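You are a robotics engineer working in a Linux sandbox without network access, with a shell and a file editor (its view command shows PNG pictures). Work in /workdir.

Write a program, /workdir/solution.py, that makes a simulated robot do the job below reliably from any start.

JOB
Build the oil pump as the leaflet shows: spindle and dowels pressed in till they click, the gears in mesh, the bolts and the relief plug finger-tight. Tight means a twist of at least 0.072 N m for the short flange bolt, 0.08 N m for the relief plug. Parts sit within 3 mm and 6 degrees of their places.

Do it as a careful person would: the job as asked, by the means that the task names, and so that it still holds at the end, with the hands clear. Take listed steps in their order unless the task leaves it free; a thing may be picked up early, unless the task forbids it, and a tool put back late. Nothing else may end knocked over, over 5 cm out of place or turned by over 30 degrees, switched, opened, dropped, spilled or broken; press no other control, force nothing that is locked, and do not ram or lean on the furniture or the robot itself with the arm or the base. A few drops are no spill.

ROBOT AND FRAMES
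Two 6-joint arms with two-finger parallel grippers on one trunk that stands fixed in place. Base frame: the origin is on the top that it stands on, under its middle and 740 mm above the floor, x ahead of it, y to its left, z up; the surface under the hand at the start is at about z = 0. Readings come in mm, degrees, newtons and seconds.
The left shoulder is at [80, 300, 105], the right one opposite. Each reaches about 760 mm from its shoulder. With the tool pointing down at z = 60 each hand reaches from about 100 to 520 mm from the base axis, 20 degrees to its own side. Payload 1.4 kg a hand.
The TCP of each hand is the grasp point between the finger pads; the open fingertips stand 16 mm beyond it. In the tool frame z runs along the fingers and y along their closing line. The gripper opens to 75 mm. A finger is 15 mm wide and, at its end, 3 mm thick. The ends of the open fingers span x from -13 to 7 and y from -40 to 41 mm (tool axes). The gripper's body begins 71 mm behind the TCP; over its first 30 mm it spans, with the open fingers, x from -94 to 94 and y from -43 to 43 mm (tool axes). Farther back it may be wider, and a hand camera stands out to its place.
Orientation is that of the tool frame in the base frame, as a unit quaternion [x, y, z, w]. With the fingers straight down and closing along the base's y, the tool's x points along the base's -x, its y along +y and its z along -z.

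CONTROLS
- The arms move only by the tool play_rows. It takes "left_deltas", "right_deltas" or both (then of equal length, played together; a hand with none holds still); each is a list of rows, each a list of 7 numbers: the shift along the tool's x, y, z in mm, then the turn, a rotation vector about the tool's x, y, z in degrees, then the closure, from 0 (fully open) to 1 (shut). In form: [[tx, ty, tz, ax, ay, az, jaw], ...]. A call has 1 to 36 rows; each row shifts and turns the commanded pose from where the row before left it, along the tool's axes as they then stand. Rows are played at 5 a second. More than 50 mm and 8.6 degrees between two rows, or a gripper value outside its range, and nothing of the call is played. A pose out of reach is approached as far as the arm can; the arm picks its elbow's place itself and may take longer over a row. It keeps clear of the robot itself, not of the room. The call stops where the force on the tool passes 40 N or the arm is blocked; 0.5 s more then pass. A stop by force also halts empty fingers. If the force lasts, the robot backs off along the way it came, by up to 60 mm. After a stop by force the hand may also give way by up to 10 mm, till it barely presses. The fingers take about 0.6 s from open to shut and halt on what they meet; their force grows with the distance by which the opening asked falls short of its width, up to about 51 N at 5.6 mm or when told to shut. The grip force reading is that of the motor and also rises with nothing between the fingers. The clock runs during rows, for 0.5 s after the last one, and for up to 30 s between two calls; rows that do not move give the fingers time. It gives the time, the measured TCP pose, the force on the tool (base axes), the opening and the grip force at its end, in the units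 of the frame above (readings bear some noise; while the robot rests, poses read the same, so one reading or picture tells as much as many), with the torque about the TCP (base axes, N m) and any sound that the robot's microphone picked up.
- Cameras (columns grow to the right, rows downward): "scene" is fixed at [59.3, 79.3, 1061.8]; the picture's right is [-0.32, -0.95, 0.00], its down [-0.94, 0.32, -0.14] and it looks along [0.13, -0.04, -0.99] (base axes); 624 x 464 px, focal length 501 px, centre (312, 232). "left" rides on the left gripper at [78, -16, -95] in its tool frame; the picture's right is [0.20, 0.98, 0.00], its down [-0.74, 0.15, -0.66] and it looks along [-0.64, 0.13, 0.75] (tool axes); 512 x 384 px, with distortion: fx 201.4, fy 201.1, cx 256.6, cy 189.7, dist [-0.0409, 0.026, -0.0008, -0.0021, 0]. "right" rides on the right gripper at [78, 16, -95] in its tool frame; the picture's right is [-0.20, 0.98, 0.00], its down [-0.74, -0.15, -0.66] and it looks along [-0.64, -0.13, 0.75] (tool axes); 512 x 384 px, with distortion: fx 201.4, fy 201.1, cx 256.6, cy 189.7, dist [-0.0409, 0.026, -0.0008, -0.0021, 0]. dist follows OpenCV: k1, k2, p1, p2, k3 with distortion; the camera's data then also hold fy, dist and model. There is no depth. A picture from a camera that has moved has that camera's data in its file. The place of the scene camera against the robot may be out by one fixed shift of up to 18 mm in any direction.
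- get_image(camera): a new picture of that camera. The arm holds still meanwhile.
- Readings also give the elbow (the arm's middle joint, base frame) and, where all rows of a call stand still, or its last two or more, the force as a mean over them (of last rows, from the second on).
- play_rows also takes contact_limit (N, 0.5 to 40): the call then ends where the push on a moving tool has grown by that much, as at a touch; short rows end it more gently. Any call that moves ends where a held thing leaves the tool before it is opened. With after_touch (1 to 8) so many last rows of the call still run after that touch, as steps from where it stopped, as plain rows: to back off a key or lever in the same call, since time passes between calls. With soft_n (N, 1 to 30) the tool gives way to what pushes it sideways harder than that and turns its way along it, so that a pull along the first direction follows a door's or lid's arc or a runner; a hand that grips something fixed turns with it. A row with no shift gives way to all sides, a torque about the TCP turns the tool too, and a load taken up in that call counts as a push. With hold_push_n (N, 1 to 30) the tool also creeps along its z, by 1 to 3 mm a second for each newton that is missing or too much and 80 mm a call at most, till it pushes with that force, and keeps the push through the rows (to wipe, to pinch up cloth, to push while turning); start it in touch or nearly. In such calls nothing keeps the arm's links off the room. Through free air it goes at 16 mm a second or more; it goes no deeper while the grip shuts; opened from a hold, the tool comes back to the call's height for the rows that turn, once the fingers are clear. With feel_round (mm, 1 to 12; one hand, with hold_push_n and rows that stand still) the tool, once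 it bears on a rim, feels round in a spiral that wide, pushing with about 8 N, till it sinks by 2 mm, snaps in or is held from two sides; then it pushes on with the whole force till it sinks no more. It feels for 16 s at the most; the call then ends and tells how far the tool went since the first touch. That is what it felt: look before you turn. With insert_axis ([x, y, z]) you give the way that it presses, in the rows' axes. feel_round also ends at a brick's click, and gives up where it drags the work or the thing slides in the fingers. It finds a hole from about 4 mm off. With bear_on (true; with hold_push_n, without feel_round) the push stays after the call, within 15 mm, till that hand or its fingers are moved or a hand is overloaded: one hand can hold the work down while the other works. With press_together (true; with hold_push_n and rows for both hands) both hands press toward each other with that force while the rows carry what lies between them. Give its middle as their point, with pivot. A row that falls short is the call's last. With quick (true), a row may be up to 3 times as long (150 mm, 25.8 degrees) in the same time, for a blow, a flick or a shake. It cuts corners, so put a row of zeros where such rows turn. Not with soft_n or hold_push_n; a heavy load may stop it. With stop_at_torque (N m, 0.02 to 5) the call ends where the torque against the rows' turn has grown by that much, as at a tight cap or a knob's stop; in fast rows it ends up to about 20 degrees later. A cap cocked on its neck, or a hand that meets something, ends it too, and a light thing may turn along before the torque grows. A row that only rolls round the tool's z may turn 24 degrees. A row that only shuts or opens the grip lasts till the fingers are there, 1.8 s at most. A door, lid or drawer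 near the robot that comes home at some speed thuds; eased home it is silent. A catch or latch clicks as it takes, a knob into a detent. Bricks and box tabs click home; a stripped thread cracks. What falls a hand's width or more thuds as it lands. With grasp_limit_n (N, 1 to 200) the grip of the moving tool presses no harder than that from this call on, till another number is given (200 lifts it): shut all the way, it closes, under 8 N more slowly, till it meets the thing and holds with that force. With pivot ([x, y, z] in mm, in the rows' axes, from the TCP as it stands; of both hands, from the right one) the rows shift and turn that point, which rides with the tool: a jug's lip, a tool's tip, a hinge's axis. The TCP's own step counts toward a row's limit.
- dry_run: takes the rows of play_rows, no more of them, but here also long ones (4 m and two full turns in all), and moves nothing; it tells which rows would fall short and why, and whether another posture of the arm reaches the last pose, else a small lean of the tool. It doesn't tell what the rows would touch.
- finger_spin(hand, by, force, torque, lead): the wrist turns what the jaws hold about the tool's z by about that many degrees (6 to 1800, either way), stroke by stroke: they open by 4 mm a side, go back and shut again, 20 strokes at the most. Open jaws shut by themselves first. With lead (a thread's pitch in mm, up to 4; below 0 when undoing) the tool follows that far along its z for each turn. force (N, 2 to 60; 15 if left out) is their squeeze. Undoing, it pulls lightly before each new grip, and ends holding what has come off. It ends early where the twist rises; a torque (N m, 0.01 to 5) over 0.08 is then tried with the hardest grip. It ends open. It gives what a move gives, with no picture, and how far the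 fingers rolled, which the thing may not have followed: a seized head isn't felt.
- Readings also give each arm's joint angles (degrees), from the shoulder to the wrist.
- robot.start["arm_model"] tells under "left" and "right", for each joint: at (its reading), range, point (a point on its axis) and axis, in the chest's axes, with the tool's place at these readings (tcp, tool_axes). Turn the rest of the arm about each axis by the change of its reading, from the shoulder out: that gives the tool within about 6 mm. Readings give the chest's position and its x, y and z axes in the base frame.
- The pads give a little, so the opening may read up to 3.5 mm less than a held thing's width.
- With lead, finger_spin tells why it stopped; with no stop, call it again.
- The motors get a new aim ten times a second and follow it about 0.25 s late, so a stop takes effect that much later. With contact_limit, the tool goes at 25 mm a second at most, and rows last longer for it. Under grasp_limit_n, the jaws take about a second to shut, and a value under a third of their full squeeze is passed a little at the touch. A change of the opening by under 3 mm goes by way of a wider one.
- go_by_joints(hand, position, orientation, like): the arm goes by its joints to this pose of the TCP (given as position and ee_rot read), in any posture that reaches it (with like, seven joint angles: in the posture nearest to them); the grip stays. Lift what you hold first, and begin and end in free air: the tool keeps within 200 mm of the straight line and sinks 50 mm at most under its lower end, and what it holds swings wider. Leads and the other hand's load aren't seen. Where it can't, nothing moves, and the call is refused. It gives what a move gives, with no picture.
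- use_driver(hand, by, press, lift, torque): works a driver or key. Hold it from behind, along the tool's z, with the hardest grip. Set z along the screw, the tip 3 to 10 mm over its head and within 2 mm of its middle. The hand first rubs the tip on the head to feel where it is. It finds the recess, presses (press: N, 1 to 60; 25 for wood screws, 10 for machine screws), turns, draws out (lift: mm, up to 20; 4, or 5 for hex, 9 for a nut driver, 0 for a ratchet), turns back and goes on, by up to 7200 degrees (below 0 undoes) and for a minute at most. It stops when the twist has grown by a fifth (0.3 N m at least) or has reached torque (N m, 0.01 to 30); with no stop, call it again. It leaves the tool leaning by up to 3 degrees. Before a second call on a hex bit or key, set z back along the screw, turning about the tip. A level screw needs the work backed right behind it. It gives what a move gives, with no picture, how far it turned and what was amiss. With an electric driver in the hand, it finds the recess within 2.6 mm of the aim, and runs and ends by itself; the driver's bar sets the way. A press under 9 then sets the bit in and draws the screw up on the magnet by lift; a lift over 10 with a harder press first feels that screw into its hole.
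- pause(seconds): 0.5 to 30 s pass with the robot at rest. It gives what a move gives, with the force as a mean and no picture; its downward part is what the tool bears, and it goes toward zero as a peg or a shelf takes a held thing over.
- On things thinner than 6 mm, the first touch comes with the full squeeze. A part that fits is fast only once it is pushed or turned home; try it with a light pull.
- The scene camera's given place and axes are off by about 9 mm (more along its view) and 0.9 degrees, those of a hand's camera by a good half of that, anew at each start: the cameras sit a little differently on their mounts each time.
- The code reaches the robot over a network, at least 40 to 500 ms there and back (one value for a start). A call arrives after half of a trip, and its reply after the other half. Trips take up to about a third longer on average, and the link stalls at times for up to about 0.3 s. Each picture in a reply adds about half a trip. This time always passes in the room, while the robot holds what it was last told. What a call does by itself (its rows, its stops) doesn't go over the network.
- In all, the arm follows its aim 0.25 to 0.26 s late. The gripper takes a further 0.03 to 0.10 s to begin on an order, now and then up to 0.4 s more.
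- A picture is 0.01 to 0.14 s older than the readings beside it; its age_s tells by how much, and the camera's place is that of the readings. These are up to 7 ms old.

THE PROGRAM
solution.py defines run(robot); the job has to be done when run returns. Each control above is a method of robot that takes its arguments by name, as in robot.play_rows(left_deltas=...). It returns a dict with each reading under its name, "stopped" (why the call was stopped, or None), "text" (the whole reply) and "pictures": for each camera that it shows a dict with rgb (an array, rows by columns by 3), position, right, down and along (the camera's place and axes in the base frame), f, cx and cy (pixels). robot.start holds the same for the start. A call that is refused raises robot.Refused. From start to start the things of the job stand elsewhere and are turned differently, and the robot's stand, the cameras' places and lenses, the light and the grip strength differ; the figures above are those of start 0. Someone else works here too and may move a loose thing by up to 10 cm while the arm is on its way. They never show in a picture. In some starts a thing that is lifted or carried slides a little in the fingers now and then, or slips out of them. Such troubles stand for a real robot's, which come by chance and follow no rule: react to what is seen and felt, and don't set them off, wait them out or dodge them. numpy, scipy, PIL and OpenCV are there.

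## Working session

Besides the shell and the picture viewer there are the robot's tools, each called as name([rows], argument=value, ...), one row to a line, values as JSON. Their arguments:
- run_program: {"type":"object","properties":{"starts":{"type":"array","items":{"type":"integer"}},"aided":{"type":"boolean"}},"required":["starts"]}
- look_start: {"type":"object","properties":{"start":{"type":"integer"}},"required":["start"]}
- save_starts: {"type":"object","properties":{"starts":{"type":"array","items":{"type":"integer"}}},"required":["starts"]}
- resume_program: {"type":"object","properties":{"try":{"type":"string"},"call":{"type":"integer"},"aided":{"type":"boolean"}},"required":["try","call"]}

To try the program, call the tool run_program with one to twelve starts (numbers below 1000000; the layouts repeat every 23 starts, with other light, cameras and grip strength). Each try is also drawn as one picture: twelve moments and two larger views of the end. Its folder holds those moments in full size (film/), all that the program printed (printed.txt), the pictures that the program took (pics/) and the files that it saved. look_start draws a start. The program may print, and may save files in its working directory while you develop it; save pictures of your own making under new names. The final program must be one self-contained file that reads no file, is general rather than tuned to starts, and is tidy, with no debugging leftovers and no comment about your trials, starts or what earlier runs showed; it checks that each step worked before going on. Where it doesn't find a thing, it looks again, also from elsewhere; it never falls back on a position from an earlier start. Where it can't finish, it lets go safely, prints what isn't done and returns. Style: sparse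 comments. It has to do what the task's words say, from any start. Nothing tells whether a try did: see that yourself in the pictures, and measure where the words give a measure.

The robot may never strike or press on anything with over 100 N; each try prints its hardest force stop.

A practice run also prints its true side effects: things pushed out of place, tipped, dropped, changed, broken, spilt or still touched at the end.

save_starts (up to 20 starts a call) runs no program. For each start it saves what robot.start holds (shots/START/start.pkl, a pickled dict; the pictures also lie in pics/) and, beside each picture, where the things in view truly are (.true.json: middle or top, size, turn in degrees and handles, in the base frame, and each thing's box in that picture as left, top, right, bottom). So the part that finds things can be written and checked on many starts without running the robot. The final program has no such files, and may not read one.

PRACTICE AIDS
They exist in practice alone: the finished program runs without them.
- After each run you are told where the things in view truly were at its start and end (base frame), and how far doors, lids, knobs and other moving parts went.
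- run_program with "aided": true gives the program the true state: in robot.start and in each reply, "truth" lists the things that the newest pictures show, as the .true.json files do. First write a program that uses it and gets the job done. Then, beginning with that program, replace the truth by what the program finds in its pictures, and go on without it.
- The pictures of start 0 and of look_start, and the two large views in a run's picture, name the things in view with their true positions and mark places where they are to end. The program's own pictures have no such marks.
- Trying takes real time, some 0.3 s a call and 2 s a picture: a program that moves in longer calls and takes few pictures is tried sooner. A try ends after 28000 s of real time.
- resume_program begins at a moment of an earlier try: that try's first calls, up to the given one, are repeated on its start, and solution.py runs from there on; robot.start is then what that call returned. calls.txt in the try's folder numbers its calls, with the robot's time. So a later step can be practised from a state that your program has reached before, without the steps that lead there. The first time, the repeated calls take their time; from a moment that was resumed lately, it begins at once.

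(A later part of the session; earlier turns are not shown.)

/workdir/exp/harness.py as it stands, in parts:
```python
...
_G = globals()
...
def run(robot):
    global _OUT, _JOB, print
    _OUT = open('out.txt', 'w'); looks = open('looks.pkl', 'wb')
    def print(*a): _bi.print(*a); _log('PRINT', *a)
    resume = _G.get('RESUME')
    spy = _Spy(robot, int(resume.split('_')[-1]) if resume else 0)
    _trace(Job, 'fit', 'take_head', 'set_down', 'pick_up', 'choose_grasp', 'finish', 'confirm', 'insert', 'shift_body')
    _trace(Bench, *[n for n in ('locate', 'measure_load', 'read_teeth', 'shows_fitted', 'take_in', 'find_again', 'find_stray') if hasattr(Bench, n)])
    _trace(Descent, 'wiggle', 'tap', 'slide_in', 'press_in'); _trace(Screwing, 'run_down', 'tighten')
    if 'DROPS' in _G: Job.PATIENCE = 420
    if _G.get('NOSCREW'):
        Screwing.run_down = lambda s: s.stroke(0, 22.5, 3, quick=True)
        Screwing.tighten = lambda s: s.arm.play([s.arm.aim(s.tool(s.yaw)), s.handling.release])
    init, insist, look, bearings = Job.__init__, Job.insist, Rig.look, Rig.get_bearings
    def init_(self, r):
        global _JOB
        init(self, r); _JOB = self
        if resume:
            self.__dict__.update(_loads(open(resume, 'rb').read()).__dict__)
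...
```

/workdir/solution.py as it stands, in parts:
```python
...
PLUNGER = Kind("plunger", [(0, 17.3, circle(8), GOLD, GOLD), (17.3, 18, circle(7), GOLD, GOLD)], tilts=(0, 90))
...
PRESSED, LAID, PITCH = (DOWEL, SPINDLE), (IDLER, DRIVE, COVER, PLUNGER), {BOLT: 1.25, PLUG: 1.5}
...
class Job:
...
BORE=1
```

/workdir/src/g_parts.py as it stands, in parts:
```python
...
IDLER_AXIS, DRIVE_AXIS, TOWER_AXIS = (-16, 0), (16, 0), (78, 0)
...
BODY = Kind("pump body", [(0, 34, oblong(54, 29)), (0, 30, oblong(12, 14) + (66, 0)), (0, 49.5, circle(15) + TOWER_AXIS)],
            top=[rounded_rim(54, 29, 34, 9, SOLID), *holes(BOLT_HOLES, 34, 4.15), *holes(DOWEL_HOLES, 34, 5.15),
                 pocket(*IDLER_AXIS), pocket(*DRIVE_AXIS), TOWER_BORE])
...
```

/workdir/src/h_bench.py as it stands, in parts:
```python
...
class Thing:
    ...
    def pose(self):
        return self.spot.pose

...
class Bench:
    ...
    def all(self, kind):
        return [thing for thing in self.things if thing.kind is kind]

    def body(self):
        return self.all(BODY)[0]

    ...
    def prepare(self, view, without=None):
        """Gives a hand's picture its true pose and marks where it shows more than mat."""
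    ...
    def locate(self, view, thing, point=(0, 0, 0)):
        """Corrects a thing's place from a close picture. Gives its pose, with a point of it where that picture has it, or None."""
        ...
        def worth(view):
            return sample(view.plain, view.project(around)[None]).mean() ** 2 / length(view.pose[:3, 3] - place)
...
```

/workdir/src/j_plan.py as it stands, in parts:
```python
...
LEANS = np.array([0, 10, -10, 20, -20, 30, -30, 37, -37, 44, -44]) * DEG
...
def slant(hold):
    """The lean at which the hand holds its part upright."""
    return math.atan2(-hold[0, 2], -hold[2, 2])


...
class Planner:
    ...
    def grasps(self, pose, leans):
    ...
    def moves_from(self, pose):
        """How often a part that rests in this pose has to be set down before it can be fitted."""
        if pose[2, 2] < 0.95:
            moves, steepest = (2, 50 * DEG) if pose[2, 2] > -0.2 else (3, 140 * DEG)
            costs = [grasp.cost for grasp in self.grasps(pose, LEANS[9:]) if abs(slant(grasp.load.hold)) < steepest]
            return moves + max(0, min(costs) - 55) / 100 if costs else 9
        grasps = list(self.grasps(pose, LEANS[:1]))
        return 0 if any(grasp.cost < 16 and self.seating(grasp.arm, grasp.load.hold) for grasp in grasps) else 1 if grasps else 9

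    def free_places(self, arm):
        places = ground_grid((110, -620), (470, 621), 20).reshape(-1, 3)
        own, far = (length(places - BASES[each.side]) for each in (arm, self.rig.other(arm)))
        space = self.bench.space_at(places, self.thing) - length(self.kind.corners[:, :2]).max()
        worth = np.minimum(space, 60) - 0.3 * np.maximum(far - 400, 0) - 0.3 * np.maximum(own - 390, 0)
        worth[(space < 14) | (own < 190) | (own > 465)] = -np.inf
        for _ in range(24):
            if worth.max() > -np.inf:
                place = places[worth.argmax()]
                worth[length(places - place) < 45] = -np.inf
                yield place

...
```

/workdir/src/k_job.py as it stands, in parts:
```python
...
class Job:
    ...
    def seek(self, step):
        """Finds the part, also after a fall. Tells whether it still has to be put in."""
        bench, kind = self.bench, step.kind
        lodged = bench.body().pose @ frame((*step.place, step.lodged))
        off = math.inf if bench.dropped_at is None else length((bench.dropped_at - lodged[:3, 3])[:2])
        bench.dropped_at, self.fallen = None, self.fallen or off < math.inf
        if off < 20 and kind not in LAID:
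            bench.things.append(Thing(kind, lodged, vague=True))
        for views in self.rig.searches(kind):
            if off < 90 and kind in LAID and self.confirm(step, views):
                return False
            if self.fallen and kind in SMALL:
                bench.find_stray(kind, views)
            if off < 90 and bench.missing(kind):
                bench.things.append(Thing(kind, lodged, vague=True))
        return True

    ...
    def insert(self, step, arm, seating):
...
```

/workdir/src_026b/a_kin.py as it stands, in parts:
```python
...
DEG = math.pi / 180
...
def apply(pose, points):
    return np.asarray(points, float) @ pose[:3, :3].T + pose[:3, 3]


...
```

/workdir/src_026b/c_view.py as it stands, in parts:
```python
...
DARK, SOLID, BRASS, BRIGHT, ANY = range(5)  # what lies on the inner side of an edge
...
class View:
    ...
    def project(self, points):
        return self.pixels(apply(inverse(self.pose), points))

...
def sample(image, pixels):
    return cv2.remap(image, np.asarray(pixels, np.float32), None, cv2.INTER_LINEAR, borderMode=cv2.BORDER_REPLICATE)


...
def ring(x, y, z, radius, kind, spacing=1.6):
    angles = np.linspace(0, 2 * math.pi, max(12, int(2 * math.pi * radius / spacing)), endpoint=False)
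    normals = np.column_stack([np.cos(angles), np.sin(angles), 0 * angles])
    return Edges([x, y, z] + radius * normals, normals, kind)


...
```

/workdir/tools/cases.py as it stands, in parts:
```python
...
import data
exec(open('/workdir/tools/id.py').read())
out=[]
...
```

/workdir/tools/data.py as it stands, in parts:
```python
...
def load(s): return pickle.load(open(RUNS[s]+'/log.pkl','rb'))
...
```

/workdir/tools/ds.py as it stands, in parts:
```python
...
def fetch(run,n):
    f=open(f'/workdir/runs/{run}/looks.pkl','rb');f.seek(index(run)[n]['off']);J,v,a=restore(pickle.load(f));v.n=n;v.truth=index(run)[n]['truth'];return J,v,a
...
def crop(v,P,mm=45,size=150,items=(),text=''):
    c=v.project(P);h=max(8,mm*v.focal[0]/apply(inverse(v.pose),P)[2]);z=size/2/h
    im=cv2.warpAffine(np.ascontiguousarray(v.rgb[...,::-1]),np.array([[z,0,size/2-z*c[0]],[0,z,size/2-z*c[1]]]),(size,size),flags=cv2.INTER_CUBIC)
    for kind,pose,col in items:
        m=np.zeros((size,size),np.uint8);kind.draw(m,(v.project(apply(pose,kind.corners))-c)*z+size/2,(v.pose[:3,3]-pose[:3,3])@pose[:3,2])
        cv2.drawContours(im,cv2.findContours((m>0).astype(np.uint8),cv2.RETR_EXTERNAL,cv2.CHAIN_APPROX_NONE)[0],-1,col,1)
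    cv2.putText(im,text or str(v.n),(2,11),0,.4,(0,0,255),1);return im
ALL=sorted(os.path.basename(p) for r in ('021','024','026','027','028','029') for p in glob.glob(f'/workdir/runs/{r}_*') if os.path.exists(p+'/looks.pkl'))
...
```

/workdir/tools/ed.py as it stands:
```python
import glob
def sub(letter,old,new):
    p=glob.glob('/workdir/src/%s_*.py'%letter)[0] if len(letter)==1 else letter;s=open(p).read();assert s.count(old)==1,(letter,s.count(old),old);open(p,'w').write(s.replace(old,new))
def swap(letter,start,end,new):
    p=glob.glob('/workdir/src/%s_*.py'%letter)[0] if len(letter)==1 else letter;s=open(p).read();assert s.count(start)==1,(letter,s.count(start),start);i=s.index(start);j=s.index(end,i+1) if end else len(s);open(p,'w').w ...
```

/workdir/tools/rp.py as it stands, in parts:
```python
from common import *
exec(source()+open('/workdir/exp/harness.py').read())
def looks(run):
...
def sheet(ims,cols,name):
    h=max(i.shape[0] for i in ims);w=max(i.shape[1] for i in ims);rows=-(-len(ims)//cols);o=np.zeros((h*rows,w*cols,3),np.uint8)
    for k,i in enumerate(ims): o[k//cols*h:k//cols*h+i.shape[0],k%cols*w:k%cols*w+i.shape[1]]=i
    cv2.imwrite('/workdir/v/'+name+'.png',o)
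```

```bash
cd /workdir/tools; export OMP_NUM_THREADS=1; cat > /tmp/e.py <<'EOF'
import sys;sys.path.insert(0,'/workdir/tools')
from ed import *
sub('j',"""            moves, steepest = (2, 50 * DEG) if pose[2, 2] > -0.2 else (3, 140 * DEG)
            costs = [grasp.cost for grasp in self.grasps(pose, LEANS[9:]) if abs(slant(grasp.load.hold)) < steepest]
""","""            moves, wanted = (2, 0) if pose[2, 2] > -0.2 else (3, 90 * DEG)
            costs = [grasp.cost for grasp in self.grasps(pose, LEANS[9:]) if abs(slant(grasp.load.hold) - wanted) < 50 * DEG]
""")
sub('j',"""        worth[(space < 14)""","""        worth += self.rig.random.uniform(0, 8, len(places))
        worth[(space < 14)""")
EOF
python /tmp/e.py; V=1 T=200 timeout 500 ./par t5.py "[25,29,31,32]" moved | sed 's/c[0-9]* //g; s/=[-0-9\/]*;/;/g' | cut -c1-900 | tail -30
```

```text
hover the right hand has to come another way bolt [  21.01 -125.72   19.33] yaw 3 tilt 37 19.8s
25 L2 [pum0] [cov0] [idl0] [dri90] [bol80] [spi90] [bol0] [bol180] [plu90] [dow90] [dow0] s6 s7 dowL-30 >(149,-59) dowL0 ; dowL-100 >(129,-19) dowL-46 >(170,59) dowL0 ; spiL90 >(149,20) spiR-46 >(149,-20) spiL0 ; idlL0 ; driL-90 ROUGH >(109,60) driL-46 >(129,100) driL0 ; covR0 >(109,99) covL0 ; bolL0 ; bolL0 ; !h bolR80 >(109,59) bolL-36 >(129,60) bolL0 ; bolL-136 >(189,139) bolR-36 >(149,-40) bolL0 ; pluL90 >(109,80) pluR-46 >(109,-60) pluL0 ; relL0 ; sim 1218 cpu 153
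31 L8 [cov0] [dri0] [plu0] [rel0] [spi90] [bol80] [bol180] [dow90] [bol80] s8 s7 dowL-10 ; dowL-90 >(129,-39) dowL-46 >(329,159) dowL0 ; spiL-100 >(149,-39) spiL-46 >(149,-39) spiR0 ; idlL0 ; driL0 ; covR0 ; bolR0 ; bolR80 >(109,-60) bolR-36 >(149,-80) bolR0 ; bolL-136 >(389,120) bolR-36 >(109,59) bolR0 ; bolR80 ROUGH >(149,-40) bolL-36 >(129,0) bolR0 ; pluR0 ; relR0 ; sim 1080 cpu 76
29 L6 [pum0] [cov0] [spi0] [rel180] [dow90] s7 s6 dowL0 ; dowL-90 >(149,60) dowL-46 >(209,-99) dowL0 ; spiL0 ; idlL0 ; driL0 ; covR0 ; bolR0 ; SHIFTl16(42,0) bolR0 ; bolR0 ; bolR0 ; pluL0 ; relR136 >(229,-40) relL-32 >(249,-39) relR0 ; sim 996 cpu 65
32 L9 [pum0] [rel0] [plu90] [bol80] [dow0] [dow0] [spi0] s7 s7 dowL0 ; dowL0 ; spiL0 ; idlL0 ; driL0 ; covL0 ; bolL0 ; SHIFTl24(36,-21) bolL0 ; bolR0 ; bolL-36 >(109,-39) bolL0 ; pluL100 >(109,60) pluR-46 >(349,19) pluL0 ; relL0 ; sim 886 cpu 59
```

```bash
cd /workdir/tools; export OMP_NUM_THREADS=1; cat > /tmp/q.py <<'EOF'
import sys;sys.path.insert(0,'/workdir/tools')
exec(open('/workdir/tools/ds.py').read())
ims={5:[],10:[]}
for run in ALL:
    for m in re.finditer(r'^BORE (\d+) (\d+)',open(f'/workdir/runs/{run}/out.txt').read(),re.M):
        J,v,a=fetch(run,int(m[2]));B=J.bench
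        if not B.all(BODY): continue
        pose=B.locate(v,B.body(),(*TOWER_AXIS,40));pose=B.body().pose if pose is None else pose;B.prepare(v)
        px=v.project(apply(pose,ring(*TOWER_AXIS,26,3,ANY).points));c=np.median(sample(v.cues,px[None])[0],0)
        ims[int(m[1])].append(crop(v,apply(pose,(*TOWER_AXIS,40)),18,110,text='%s %.2f'%(run[9:],c[2])))
sheet(ims[5]+[np.zeros((9,9,3),np.uint8)]*(12-len(ims[5]))+ims[10],12,'a')
EOF
python /tmp/q.py
```

```text
(no output)
```

View /workdir/v/a.png

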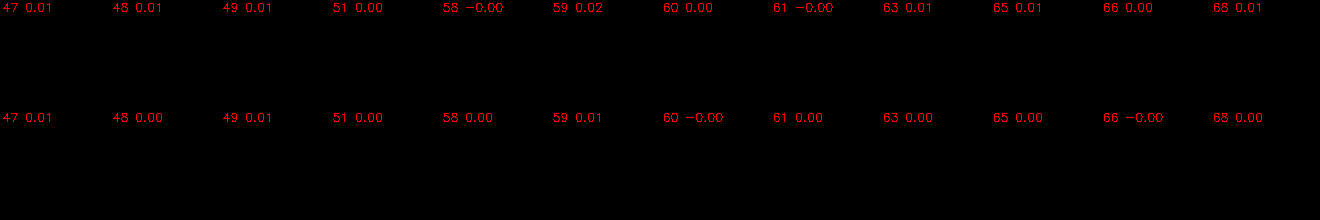

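```bash
cd /workdir/tools; cat > /tmp/e.py <<'EOF'
import sys;sys.path.insert(0,'/workdir/tools')
from ed import *
sub('k',"if off < 90 and kind in LAID and self.confirm","if kind in LAID and off < (8 if kind is PLUNGER else 90) and self.confirm")
sub('/workdir/exp/harness.py',"    if 'DROPS' in _G: Job.PATIENCE = 420\n","    Job.PATIENCE = _G.get('PATIENCE', Job.PATIENCE)\n")
EOF
python /tmp/e.py; cd ..; tools/mkh "PATIENCE=520"; python -c "import ast;ast.parse(open('solution.py').read())"; grep -n '^PATIENCE\|^DROPS\|^NOSCREW\|^BORE' solution.py; cp -r src /tmp/src_027
```

```text
2517:PATIENCE=520
```

run_program(starts=[46,47,51,58,59,61,63,64,65,66,67,68], aided=true)

```text
start 46: the program ran to its end; ended at 1272 s after 582 calls; force stops 0; side effects: none; picture: runs/027_start46/film.png
truly, at the start (base frame, mm): oil pump body middle [286.0, 61.0, 25.0], turned 56.0 degrees; idler gear middle [399.0, 70.0, 10.0], turned -169.0 degrees; drive gear middle [109.0, 110.0, 28.0], turned -106.0 degrees; pump cover middle [393.0, -125.0, 8.0], turned -35.0 degrees; relief plunger middle [294.0, 165.0, 9.0], turned 41.0 degrees; idler spindle middle [360.0, 287.0, 20.0], turned -42.0 degrees; dowel middle [207.0, 381.0, 12.0], turned -27.0 degrees; dowel middle [413.0, 274.0, 12.0], turned -38.0 degrees; short flange bolt middle [425.0, -298.0, 18.0], turned 163.0 degrees; short flange bolt middle [101.0, -105.0, 18.0], turned -94.0 degrees; short flange bolt middle [166.0, -62.0, 18.0], turned -35.0 degrees; short flange bolt middle [416.0, -41.0, 18.0], turned -70.0 degrees; relief plug middle [283.0, -67.0, 18.0], turned 83.0 degrees; pump parts holder middle [270.0, 280.0, 7.0], turned -90.0 degrees; short bolt holder middle [265.0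, -190.0, 11.0], turned -90.0 degrees; leaflet middle [581.0, 59.0, 133.0], turned -87.0 degrees
truly, at the end (base frame, mm): oil pump body middle [286.0, 63.0, 25.0], turned 52.0 degrees; drive gear middle [284.0, 61.0, 32.0], turned 82.0 degrees; pump cover middle [274.0, 48.0, 42.0], turned 52.0 degrees; relief plunger middle [322.0, 110.0, 17.0], turned -178.0 degrees; dowel middle [301.0, 83.0, 35.0], turned 117.0 degrees; short flange bolt middle [313.0, 67.0, 42.0], turned 74.0 degrees; short flange bolt middle [282.0, 91.0, 42.0], turned -31.0 degrees; short flange bolt middle [266.0, 5.0, 42.0], turned 76.0 degrees; short flange bolt middle [234.0, 29.0, 42.0], turned 7.0 degrees; relief plug middle [321.0, 110.0, 45.0], turned 101.0 degrees; pump parts holder middle [270.0, 280.0, 7.0], turned -90.0 degrees; short bolt holder middle [265.0, -190.0, 11.0], turned -90.0 degrees
The pump is built.

start 47: the program ran to its end; ended at 1104 s after 520 calls; force stops 0; side effects: none; picture: runs/027_start47/film.png
truly, at the start (base frame, mm): oil pump body middle [197.0, -135.0, 25.0], turned 177.0 degrees; idler gear middle [191.0, 261.0, 10.0], turned 46.0 degrees; drive gear middle [317.0, -117.0, 28.0], turned 124.0 degrees; pump cover middle [385.0, -408.0, 8.0], turned 151.0 degrees; relief plunger middle [299.0, 54.0, 9.0], turned 19.0 degrees; idler spindle middle [302.0, 221.0, 20.0], turned -19.0 degrees; dowel middle [116.0, -1.0, 12.0], turned 102.0 degrees; dowel middle [92.0, 72.0, 12.0], turned -162.0 degrees; short flange bolt middle [241.0, -465.0, 18.0], turned 71.0 degrees; short flange bolt middle [95.0, -167.0, 18.0], turned 142.0 degrees; short flange bolt middle [161.0, 5.0, 18.0], turned -130.0 degrees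; short flange bolt middle [258.0, -7.0, 18.0], turned -71.0 degrees; relief plug middle [226.0, -217.0, 18.0], turned 148.0 degrees; short bolt holder middle [215.0, -340.0, 11.0], turned -90.0 degrees; leaflet middle [528.0, -75.0, 133.0], turned -94.0 degrees; pump parts holder middle [220.0, 130.0, 7.0], turned -90.0 degrees
truly, at the end (base frame, mm): oil pump body middle [198.0, -134.0, 25.0], turned 174.0 degrees; idler gear middle [233.0, -137.0, 24.0], turned 47.0 degrees; drive gear middle [201.0, -134.0, 32.0], turned 140.0 degrees; pump cover middle [217.0, -136.0, 42.0], turned 174.0 degrees; idler spindle middle [233.0, -138.0, 23.0], turned 140.0 degrees; dowel middle [261.0, -141.0, 35.0], turned 47.0 degrees; dowel middle [173.0, -131.0, 35.0], turned 1.0 degrees; short flange bolt middle [258.0, -120.0, 42.0], turned -174.0 degrees; short flange bolt middle [180.0, -112.0, 42.0], turned -172.0 degrees; short flange bolt middle [176.0, -152.0, 42.0], turned -81.0 degrees; short flange bolt middle [254.0, -160.0, 42.0], turned -123.0 degrees; relief plug middle [139.0, -128.0, 45.0], turned -147.0 degrees; short bolt holder middle [215.0, -340.0, 11.0], turned -90.0 degrees; pump parts holder middle [220.0, 130.0, 7.0], turned -90.0 degrees
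The pump is built.

start 51: the program ran to its end; ended at 1174 s after 616 calls; force stops 0; side effects: none; picture: runs/027_start51/film.png
truly, at the start (base frame, mm): oil pump body middle [236.0, 33.0, 25.0], turned 92.0 degrees; idler gear middle [305.0, 160.0, 10.0], turned 65.0 degrees; drive gear middle [358.0, 375.0, 28.0], turned -9.0 degrees; pump cover middle [340.0, -43.0, 8.0], turned -94.0 degrees; relief plunger middle [303.0, 75.0, 9.0], turned 176.0 degrees; idler spindle middle [72.0, 176.0, 6.0], turned 8.0 degrees; dowel middle [382.0, 129.0, 12.0], turned 101.0 degrees; dowel middle [175.0, 104.0, 12.0], turned -99.0 degrees; short flange bolt middle [80.0, -163.0, 18.0], turned 122.0 degrees; short flange bolt middle [252.0, -344.0, 18.0], turned -80.0 degrees; short flange bolt middle [364.0, -157.0, 18.0], turned 121.0 degrees; short flange bolt middle [177.0, -90.0, 18.0], turned -112.0 degrees; relief plug middle [155.0, 45.0, 18.0], turned -15.0 degrees; pump parts holder middle [270.0, 280.0, 7.0], turned -90.0 degrees; short bolt holder middle [265.0, -190.0, 11.0], turned -90.0 degrees; leaflet middle [621.0, -53.0, 133.0], turned -77.0 degrees
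truly, at the end (base frame, mm): oil pump body middle [238.0, 33.0, 25.0], turned 89.0 degrees; drive gear middle [237.0, 30.0, 32.0], turned 160.0 degrees; pump cover middle [237.0, 14.0, 42.0], turned 89.0 degrees; relief plunger middle [239.0, 91.0, 17.0], turned 167.0 degrees; dowel middle [238.0, 58.0, 35.0], turned -133.0 degrees; short flange bolt middle [258.0, 52.0, 42.0], turned 130.0 degrees; short flange bolt middle [218.0, 53.0, 42.0], turned 3.0 degrees; short flange bolt middle [217.0, -25.0, 42.0], turned -162.0 degrees; short flange bolt middle [257.0, -26.0, 42.0], turned 23.0 degrees; relief plug middle [238.0, 92.0, 45.0], turned 24.0 degrees; pump parts holder middle [270.0, 280.0, 7.0], turned -90.0 degrees; short bolt holder middle [265.0, -190.0, 11.0], turned -90.0 degrees
bolt: the right hand doesn't get to its place
The pump is built.

start 58: the program ran to its end; ended at 1025 s after 544 calls; force stops 0; side effects: none; picture: runs/027_start58/film.png
truly, at the start (base frame, mm): oil pump body middle [347.0, -142.0, 25.0], turned 23.0 degrees; idler gear middle [296.0, -15.0, 10.0], turned -119.0 degrees; drive gear middle [314.0, 345.0, 28.0], turned 137.0 degrees; pump cover middle [211.0, 12.0, 8.0], turned 102.0 degrees; relief plunger middle [404.0, 110.0, 9.0], turned 38.0 degrees; idler spindle middle [343.0, 9.0, 20.0], turned -6.0 degrees; dowel middle [188.0, -78.0, 12.0], turned -107.0 degrees; dowel middle [365.0, 115.0, 12.0], turned -178.0 degrees; short flange bolt middle [335.0, 42.0, 18.0], turned 177.0 degrees; short flange bolt middle [354.0, -57.0, 18.0], turned -141.0 degrees; short flange bolt middle [437.0, -19.0, 18.0], turned -127.0 degrees; short flange bolt middle [465.0, 39.0, 18.0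], turned 57.0 degrees; relief plug middle [386.0, -258.0, 18.0], turned -59.0 degrees; short bolt holder middle [265.0, -290.0, 11.0], turned -90.0 degrees; pump parts holder middle [270.0, 180.0, 7.0], turned -90.0 degrees; leaflet middle [627.0, -72.0, 133.0], turned -79.0 degrees
truly, at the end (base frame, mm): oil pump body middle [347.0, -139.0, 25.0], turned 22.0 degrees; idler gear middle [314.0, -152.0, 24.0], turned 93.0 degrees; drive gear middle [344.0, -140.0, 32.0], turned -11.0 degrees; pump cover middle [329.0, -146.0, 42.0], turned 22.0 degrees; idler spindle middle [314.0, -152.0, 23.0], turned 40.0 degrees; dowel middle [287.0, -163.0, 35.0], turned -143.0 degrees; dowel middle [370.0, -130.0, 35.0], turned 38.0 degrees; short flange bolt middle [357.0, -113.0, 42.0], turned 115.0 degrees; short flange bolt middle [300.0, -180.0, 42.0], turned -37.0 degrees; short flange bolt middle [285.0, -142.0, 42.0], turned -143.0 degrees; short flange bolt middle [372.0, -150.0, 42.0], turned -14.0 degrees; relief plug middle [401.0, -117.0, 45.0], turned 62.0 degrees; short bolt holder middle [265.0, -290.0, 11.0], turned -90.0 degrees; pump parts holder middle [270.0, 180.0, 7.0], turned -90.0 degrees
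bolt: it doesn't go in
The pump is built.

start 59: the program ran to its end; ended at 835 s after 405 calls; force stops 0; side effects: none; picture: runs/027_start59/film.png
truly, at the start (base frame, mm): oil pump body middle [115.0, 76.0, 25.0], turned -89.0 degrees; idler gear middle [414.0, 299.0, 10.0], turned 167.0 degrees; pump cover middle [334.0, 108.0, 8.0], turned -73.0 degrees; relief plunger middle [405.0, 196.0, 9.0], turned -49.0 degrees; idler spindle middle [516.0, 396.0, 20.0], turned -19.0 degrees; dowel middle [449.0, 168.0, 12.0], turned 82.0 degrees; dowel middle [350.0, 239.0, 12.0], turned -63.0 degrees; short flange bolt middle [335.0, -64.0, 18.0], turned 24.0 degrees; short flange bolt middle [196.0, 86.0, 18.0], turned -21.0 degrees; short flange bolt middle [220.0, 22.0, 18.0], turned 50.0 degrees; short flange bolt middle [177.0, -98.0, 18.0], turned 57.0 degrees; relief plug middle [354.0, -109.0, 18.0], turned -163.0 degrees; pump parts holder middle [270.0, 380.0, 7.0], turned -90.0 degrees; short bolt holder middle [265.0, -90.0, 11.0], turned -90.0 degrees; leaflet middle [616.0, 54.0, 133.0], turned -100.0 degrees
truly, at the end (base frame, mm): oil pump body middle [114.0, 75.0, 25.0], turned -89.0 degrees; idler gear middle [414.0, 299.0, 10.0], turned 167.0 degrees; drive gear middle [115.0, -55.0, 28.0], turned -51.0 degrees; pump cover middle [334.0, 108.0, 8.0], turned -73.0 degrees; relief plunger middle [405.0, 196.0, 9.0], turned -49.0 degrees; idler spindle middle [113.0, 110.0, 23.0], turned 107.0 degrees; dowel middle [113.0, 139.0, 35.0], turned -105.0 degrees; dowel middle [114.0, 50.0, 35.0], turned 166.0 degrees; short flange bolt middle [335.0, -64.0, 18.0], turned 24.0 degrees; short flange bolt middle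 [196.0, 86.0, 18.0], turned -21.0 degrees; short flange bolt middle [220.0, 22.0, 18.0], turned 50.0 degrees; short flange bolt middle [177.0, -98.0, 18.0], turned 57.0 degrees; relief plug middle [354.0, -109.0, 18.0], turned -163.0 degrees; pump parts holder middle [270.0, 380.0, 7.0], turned -90.0 degrees; short bolt holder middle [265.0, -90.0, 11.0], turned -90.0 degrees
idler gear: it is no longer where it was
idler gear: it doesn't go in
idler gear: it doesn't go in
idler gear: it doesn't go in
idler gear: it doesn't go in
Stopped: gave up on the idler gear
Not fitted: idler gear, drive gear, cover, bolt, bolt, bolt, bolt, plunger, relief plug

start 61: the program ran to its end; ended at 1560 s after 728 calls; force stops 0; side effects: none; picture: runs/027_start61/film.png
truly, at the start (base frame, mm): oil pump body middle [368.0, 199.0, 25.0], turned -2.0 degrees; idler gear middle [216.0, 208.0, 10.0], turned 29.0 degrees; drive gear middle [408.0, 291.0, 28.0], turned -157.0 degrees; pump cover middle [165.0, 101.0, 8.0], turned -30.0 degrees; relief plunger middle [222.0, 516.0, 9.0], turned -130.0 degrees; idler spindle middle [391.0, 380.0, 20.0], turned 147.0 degrees; dowel middle [143.0, 239.0, 12.0], turned -179.0 degrees; dowel middle [138.0, 296.0, 12.0], turned -28.0 degrees; short flange bolt middle [409.0, -173.0, 18.0], turned -54.0 degrees; short flange bolt middle [320.0, 79.0, 18.0], turned 167.0 degrees; short flange bolt middle [441.0, 67.0, 18.0], turned -134.0 degrees; short flange bolt middle [267.0, 128.0, 18.0], turned 100.0 degrees; relief plug middle [257.0, -205.0, 18.0], turned -18.0 degrees; pump parts holder middle [270.0, 380.0, 7.0], turned -90.0 degrees; short bolt holder middle [265.0, -90.0, 11.0], turned -90.0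 degrees; leaflet middle [612.0, 89.0, 133.0], turned -101.0 degrees
truly, at the end (base frame, mm): oil pump body middle [369.0, 198.0, 25.0], turned -11.0 degrees; drive gear middle [366.0, 199.0, 32.0], turned -62.0 degrees; pump cover middle [350.0, 202.0, 42.0], turned -11.0 degrees; relief plunger middle [426.0, 187.0, 17.0], turned 124.0 degrees; dowel middle [306.0, 210.0, 35.0], turned 40.0 degrees; dowel middle [393.0, 194.0, 35.0], turned 4.0 degrees; short flange bolt middle [384.0, 175.0, 42.0], turned -176.0 degrees; short flange bolt middle [315.0, 229.0, 42.0], turned -137.0 degrees; short flange bolt middle [392.0, 214.0, 42.0], turned -155.0 degrees; short flange bolt middle [308.0, 190.0, 42.0], turned 143.0 degrees; relief plug middle [426.0, 187.0, 45.0], turned -31.0 degrees; pump parts holder middle [270.0, 380.0, 7.0], turned -90.0 degrees; short bolt holder middle [265.0, -91.0, 11.0], turned -90.0 degrees
spindle: it slipped from the fingers
The pump is built.

start 63: the program ran to its end; ended at 1308 s after 649 calls; force stops 0; side effects: none; picture: runs/027_start63/film.png
truly, at the start (base frame, mm): oil pump body middle [359.0, -33.0, 25.0], turned 44.0 degrees; idler gear middle [385.0, 130.0, 10.0], turned -50.0 degrees; drive gear middle [174.0, 270.0, 28.0], turned 65.0 degrees; pump cover middle [424.0, -267.0, 8.0], turned -4.0 degrees; relief plunger middle [286.0, 250.0, 9.0], turned -144.0 degrees; idler spindle middle [434.0, 199.0, 20.0], turned 148.0 degrees; dowel middle [331.0, 268.0, 12.0], turned 0.0 degrees; dowel middle [28.0, 88.0, 12.0], turned 22.0 degrees; short flange bolt middle [403.0, -134.0, 18.0], turned -38.0 degrees; short flange bolt middle [242.0, -149.0, 18.0], turned 80.0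 degrees; short flange bolt middle [218.0, -52.0, 18.0], turned -71.0 degrees; short flange bolt middle [241.0, -110.0, 18.0], turned -117.0 degrees; relief plug middle [316.0, -179.0, 18.0], turned -56.0 degrees; short bolt holder middle [265.0, -340.0, 11.0], turned -90.0 degrees; pump parts holder middle [270.0, 130.0, 7.0], turned -90.0 degrees; leaflet middle [618.0, -66.0, 133.0], turned -85.0 degrees
truly, at the end (base frame, mm): oil pump body middle [321.0, -32.0, 25.0], turned 39.0 degrees; drive gear middle [318.0, -34.0, 32.0], turned 170.0 degrees; pump cover middle [306.0, -44.0, 42.0], turned 39.0 degrees; relief plunger middle [367.0, 5.0, 17.0], turned 22.0 degrees; dowel middle [341.0, -16.0, 35.0], turned 59.0 degrees; short flange bolt middle [289.0, -84.0, 42.0], turned 33.0 degrees; short flange bolt middle [349.0, -35.0, 42.0], turned 61.0 degrees; short flange bolt middle [324.0, -4.0, 42.0], turned 144.0 degrees; short flange bolt middle [264.0, -53.0, 42.0], turned -81.0 degrees; relief plug middle [367.0, 5.0, 45.0], turned -161.0 degrees; short bolt holder middle [265.0, -340.0, 11.0], turned -90.0 degrees; pump parts holder middle [270.0, 130.0, 7.0], turned -90.0 degrees
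The pump is built.

start 64: the program ran to its end; ended at 1174 s after 567 calls; force stops 0; side effects: none; picture: runs/027_start64/film.png
truly, at the start (base frame, mm): oil pump body middle [155.0, -2.0, 25.0], turned 74.0 degrees; idler gear middle [346.0, 104.0, 10.0], turned 147.0 degrees; pump cover middle [363.0, -59.0, 8.0], turned 87.0 degrees; relief plunger middle [142.0, 243.0, 9.0], turned -15.0 degrees; idler spindle middle [404.0, 240.0, 20.0], turned 128.0 degrees; dowel middle [261.0, 40.0, 12.0], turned -47.0 degrees; dowel middle [288.0, -77.0, 12.0], turned -65.0 degrees; short flange bolt middle [398.0, -230.0, 18.0], turned 22.0 degrees; short flange bolt middle [422.0, 45.0, 18.0], turned -123.0 degrees; short flange bolt middle [203.0, -348.0, 18.0], turned 1.0 degrees; short flange bolt middle [358.0, 49.0, 18.0], turned -89.0 degrees; relief plug middle [386.0, -285.0, 18.0], turned -168.0 degrees; pump parts holder middle [270.0, 230.0, 7.0], turned -90.0 degrees; short bolt holder middle [265.0, -240.0, 11.0], turned -90.0 degrees; leaflet middle [580.0, 6.0, 133.0], turned -90.0 degrees; red bench bin middle [690.0, 480.0, 38.0], turned -88.0 degrees
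truly, at the end (base frame, mm): oil pump body middle [159.0, -5.0, 25.0], turned 66.0 degrees; drive gear middle [157.0, -7.0, 32.0], turned 76.0 degrees; pump cover middle [151.0, -22.0, 42.0], turned 66.0 degrees; relief plunger middle [182.0, 49.0, 17.0], turned 22.0 degrees; dowel middle [133.0, -63.0, 35.0], turned 50.0 degrees; dowel middle [169.0, 18.0, 35.0], turned -148.0 degrees; short flange bolt middle [117.0, -50.0, 42.0], turned 125.0 degrees; short flange bolt middle [148.0, 21.0, 42.0], turned -21.0 degrees; short flange bolt middle [185.0, 5.0, 42.0], turned 88.0 degrees; short flange bolt middle [153.0, -66.0, 42.0], turned -25.0 degrees; relief plug middle [182.0, 49.0, 45.0], turned -135.0 degrees; short bolt holder middle [265.0, -240.0, 11.0], turned -90.0 degrees; pump parts holder middle [270.0, 230.0, 7.0], turned -90.0 degrees
The pump is built.

start 65: the program ran to its end; ended at 1123 s after 538 calls; force stops 0; side effects: none; picture: runs/027_start65/film.png
truly, at the start (base frame, mm): oil pump body middle [127.0, -73.0, 25.0], turned -57.0 degrees; idler gear middle [278.0, -229.0, 10.0], turned 73.0 degrees; drive gear middle [429.0, -112.0, 28.0], turned 162.0 degrees; pump cover middle [388.0, -355.0, 8.0], turned -97.0 degrees; relief plunger middle [405.0, -22.0, 9.0], turned 137.0 degrees; idler spindle middle [198.0, 78.0, 20.0], turned 137.0 degrees; dowel middle [454.0, 13.0, 12.0], turned 62.0 degrees; short flange bolt middle [363.0, -261.0, 18.0], turned -121.0 degrees; short flange bolt middle [245.0, -46.0, 18.0], turned -46.0 degrees; short flange bolt middle [225.0, -271.0, 18.0], turned -26.0 degrees; short flange bolt middle [151.0, -279.0, 18.0], turned -49.0 degrees; short bolt holder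 middle [265.0, -390.0, 11.0], turned -90.0 degrees; leaflet middle [634.0, -208.0, 133.0], turned -88.0 degrees; pump parts holder middle [270.0, 80.0, 7.0], turned -90.0 degrees; red bench bin middle [690.0, 330.0, 38.0], turned -88.0 degrees
truly, at the end (base frame, mm): oil pump body middle [159.0, -93.0, 25.0], turned -60.0 degrees; idler gear middle [141.0, -61.0, 24.0], turned 60.0 degrees; drive gear middle [157.0, -89.0, 32.0], turned 19.0 degrees; pump cover middle [149.0, -76.0, 42.0], turned -60.0 degrees; relief plunger middle [188.0, -143.0, 17.0], turned -38.0 degrees; idler spindle middle [141.0, -62.0, 23.0], turned 44.0 degrees; dowel middle [127.0, -37.0, 35.0], turned -131.0 degrees; dowel middle [171.0, -114.0, 35.0], turned -173.0 degrees; short flange bolt middle [147.0, -32.0, 42.0], turned -90.0 degrees; short flange bolt middle [112.0, -52.0, 42.0], turned -38.0 degrees; short flange bolt middle [186.0, -100.0, 42.0], turned 18.0 degrees; short flange bolt middle [151.0, -120.0, 42.0], turned 123.0 degrees; relief plug middle [188.0, -143.0, 45.0], turned 131.0 degrees; short bolt holder middle [265.0, -390.0, 11.0], turned -90.0 degrees; pump parts holder middle [270.0, 80.0, 7.0], turned -90.0 degrees
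The pump is built.

start 66: the program ran to its end; ended at 1162 s after 566 calls; force stops 0; side effects: none; picture: runs/027_start66/film.png
truly, at the start (base frame, mm): oil pump body middle [368.0, -82.0, 25.0], turned -60.0 degrees; idler gear middle [385.0, 145.0, 10.0], turned -44.0 degrees; drive gear middle [460.0, 240.0, 28.0], turned -103.0 degrees; pump cover middle [384.0, -350.0, 8.0], turned -131.0 degrees; relief plunger middle [89.0, 56.0, 9.0], turned -30.0 degrees; idler spindle middle [253.0, 14.0, 20.0], turned 69.0 degrees; dowel middle [119.0, 147.0, 12.0], turned -111.0 degrees; dowel middle [278.0, 308.0, 12.0], turned 45.0 degrees; short flange bolt middle [133.0, 8.0, 18.0], turned 33.0 degrees; short flange bolt middle [395.0, 48.0, 18.0], turned 62.0 degrees; short flange bolt middle [207.0, -108.0, 18.0], turned -132.0 degrees; short flange bolt middle [179.0, -59.0, 18.0], turned 140.0 degrees; relief plug middle [256.0, -126.0, 18.0], turned 91.0 degrees; short bolt holder middle [265.0, -290.0, 11.0], turned -90.0 degrees; pump parts holder middle [270.0, 180.0, 7.0], turned -90.0 degrees; leaflet middle [598.0, -31.0, 133.0], turned -96.0 degrees
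truly, at the end (base frame, mm): oil pump body middle [346.0, -70.0, 25.0], turned -67.0 degrees; drive gear middle [344.0, -67.0, 32.0], turned -156.0 degrees; pump cover middle [338.0, -53.0, 42.0], turned -67.0 degrees; relief plunger middle [369.0, -124.0, 17.0], turned 167.0 degrees; short flange bolt middle [335.0, -96.0, 42.0], turned 97.0 degrees; short flange bolt middle [341.0, -9.0, 42.0], turned -105.0 degrees; short flange bolt middle [372.0, -81.0, 42.0], turned -133.0 degrees; short flange bolt middle [304.0, -25.0, 42.0], turned -174.0 degrees; relief plug middle [369.0, -124.0, 45.0], turned -77.0 degrees; short bolt holder middle [265.0, -290.0, 11.0], turned -90.0 degrees; pump parts holder middle [270.0, 180.0, 7.0], turned -90.0 degrees
The pump is built.

start 67: the program ran to its end; ended at 1220 s after 657 calls; force stops 0; side effects: none; picture: runs/027_start67/film.png
truly, at the start (base frame, mm): oil pump body middle [333.0, 39.0, 25.0], turned -153.0 degrees; idler gear middle [114.0, 133.0, 10.0], turned 47.0 degrees; drive gear middle [388.0, 188.0, 28.0], turned -6.0 degrees; pump cover middle [398.0, -338.0, 8.0], turned 171.0 degrees; relief plunger middle [453.0, 109.0, 9.0], turned -122.0 degrees; idler spindle middle [183.0, -38.0, 20.0], turned -50.0 degrees; dowel middle [216.0, 55.0, 12.0], turned -19.0 degrees; dowel middle [406.0, -85.0, 12.0], turned -35.0 degrees; short flange bolt middle [299.0, -69.0, 18.0], turned -94.0 degrees; short flange bolt middle [184.0, 31.0, 18.0], turned -169.0 degrees; short flange bolt middle [330.0, -138.0, 18.0], turned 11.0 degrees; short flange bolt middle [75.0, -166.0, 18.0], turned -71.0 degrees; relief plug middle [125.0, -161.0, 18.0], turned 4.0 degrees;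 pump parts holder middle [270.0, 230.0, 7.0], turned -90.0 degrees; short bolt holder middle [265.0, -240.0, 11.0], turned -90.0 degrees; leaflet middle [620.0, -42.0, 133.0], turned -80.0 degrees
truly, at the end (base frame, mm): oil pump body middle [330.0, 44.0, 25.0], turned -166.0 degrees; drive gear middle [333.0, 45.0, 32.0], turned -175.0 degrees; pump cover middle [349.0, 49.0, 42.0], turned -166.0 degrees; relief plunger middle [273.0, 31.0, 17.0], turned -131.0 degrees; dowel middle [306.0, 39.0, 35.0], turned 117.0 degrees; short flange bolt middle [316.0, 20.0, 42.0], turned -95.0 degrees; short flange bolt middle [382.0, 78.0, 42.0], turned -5.0 degrees; short flange bolt middle [391.0, 39.0, 42.0], turned -2.0 degrees; short flange bolt middle [306.0, 59.0, 42.0], turned 23.0 degrees; relief plug middle [273.0, 31.0, 45.0], turned 26.0 degrees; short bolt holder middle [265.0, -240.0, 11.0], turned -90.0 degrees; pump parts holder middle [270.0, 230.0, 7.0], turned -90.0 degrees
The pump is built.

start 68: the program ran to its end; ended at 1011 s after 523 calls; force stops 0; side effects: none; picture: runs/027_start68/film.png
truly, at the start (base frame, mm): oil pump body middle [207.0, -172.0, 25.0], turned 115.0 degrees; idler gear middle [378.0, 156.0, 10.0], turned -83.0 degrees; drive gear middle [310.0, 186.0, 28.0], turned 106.0 degrees; pump cover middle [355.0, -279.0, 8.0], turned 90.0 degrees; relief plunger middle [360.0, 269.0, 9.0], turned 62.0 degrees; idler spindle middle [98.0, 26.0, 20.0], turned -48.0 degrees; dowel middle [403.0, 102.0, 12.0], turned 150.0 degrees; dowel middle [359.0, 44.0, 12.0], turned -133.0 degrees; short flange bolt middle [352.0, -112.0, 18.0], turned -139.0 degrees; short flange bolt middle [93.0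, -88.0, 18.0], turned -20.0 degrees; short flange bolt middle [218.0, -46.0, 18.0], turned 89.0 degrees; short flange bolt middle [239.0, -479.0, 18.0], turned -153.0 degrees; relief plug middle [302.0, -85.0, 18.0], turned 117.0 degrees; leaflet middle [550.0, -183.0, 133.0], turned -88.0 degrees; short bolt holder middle [215.0, -340.0, 11.0], turned -90.0 degrees; pump parts holder middle [220.0, 130.0, 7.0], turned -90.0 degrees
truly, at the end (base frame, mm): oil pump body middle [206.0, -171.0, 25.0], turned 115.0 degrees; drive gear middle [208.0, -174.0, 32.0], turned 73.0 degrees; pump cover middle [214.0, -189.0, 42.0], turned 115.0 degrees; relief plunger middle [182.0, -118.0, 17.0], turned -16.0 degrees; dowel middle [196.0, -149.0, 35.0], turned -52.0 degrees; dowel middle [233.0, -230.0, 35.0], turned 2.0 degrees; short flange bolt middle [212.0, -233.0, 42.0], turned -135.0 degrees; short flange bolt middle [216.0, -145.0, 42.0], turned 97.0 degrees; short flange bolt middle [180.0, -162.0, 42.0], turned 162.0 degrees; short flange bolt middle [249.0, -216.0, 42.0], turned -12.0 degrees; relief plug middle [182.0, -118.0, 45.0], turned 134.0 degrees; short bolt holder middle [215.0, -340.0, 11.0], turned -90.0 degrees; pump parts holder middle [220.0, 130.0, 7.0], turned -90.0 degrees
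The pump is built.
```

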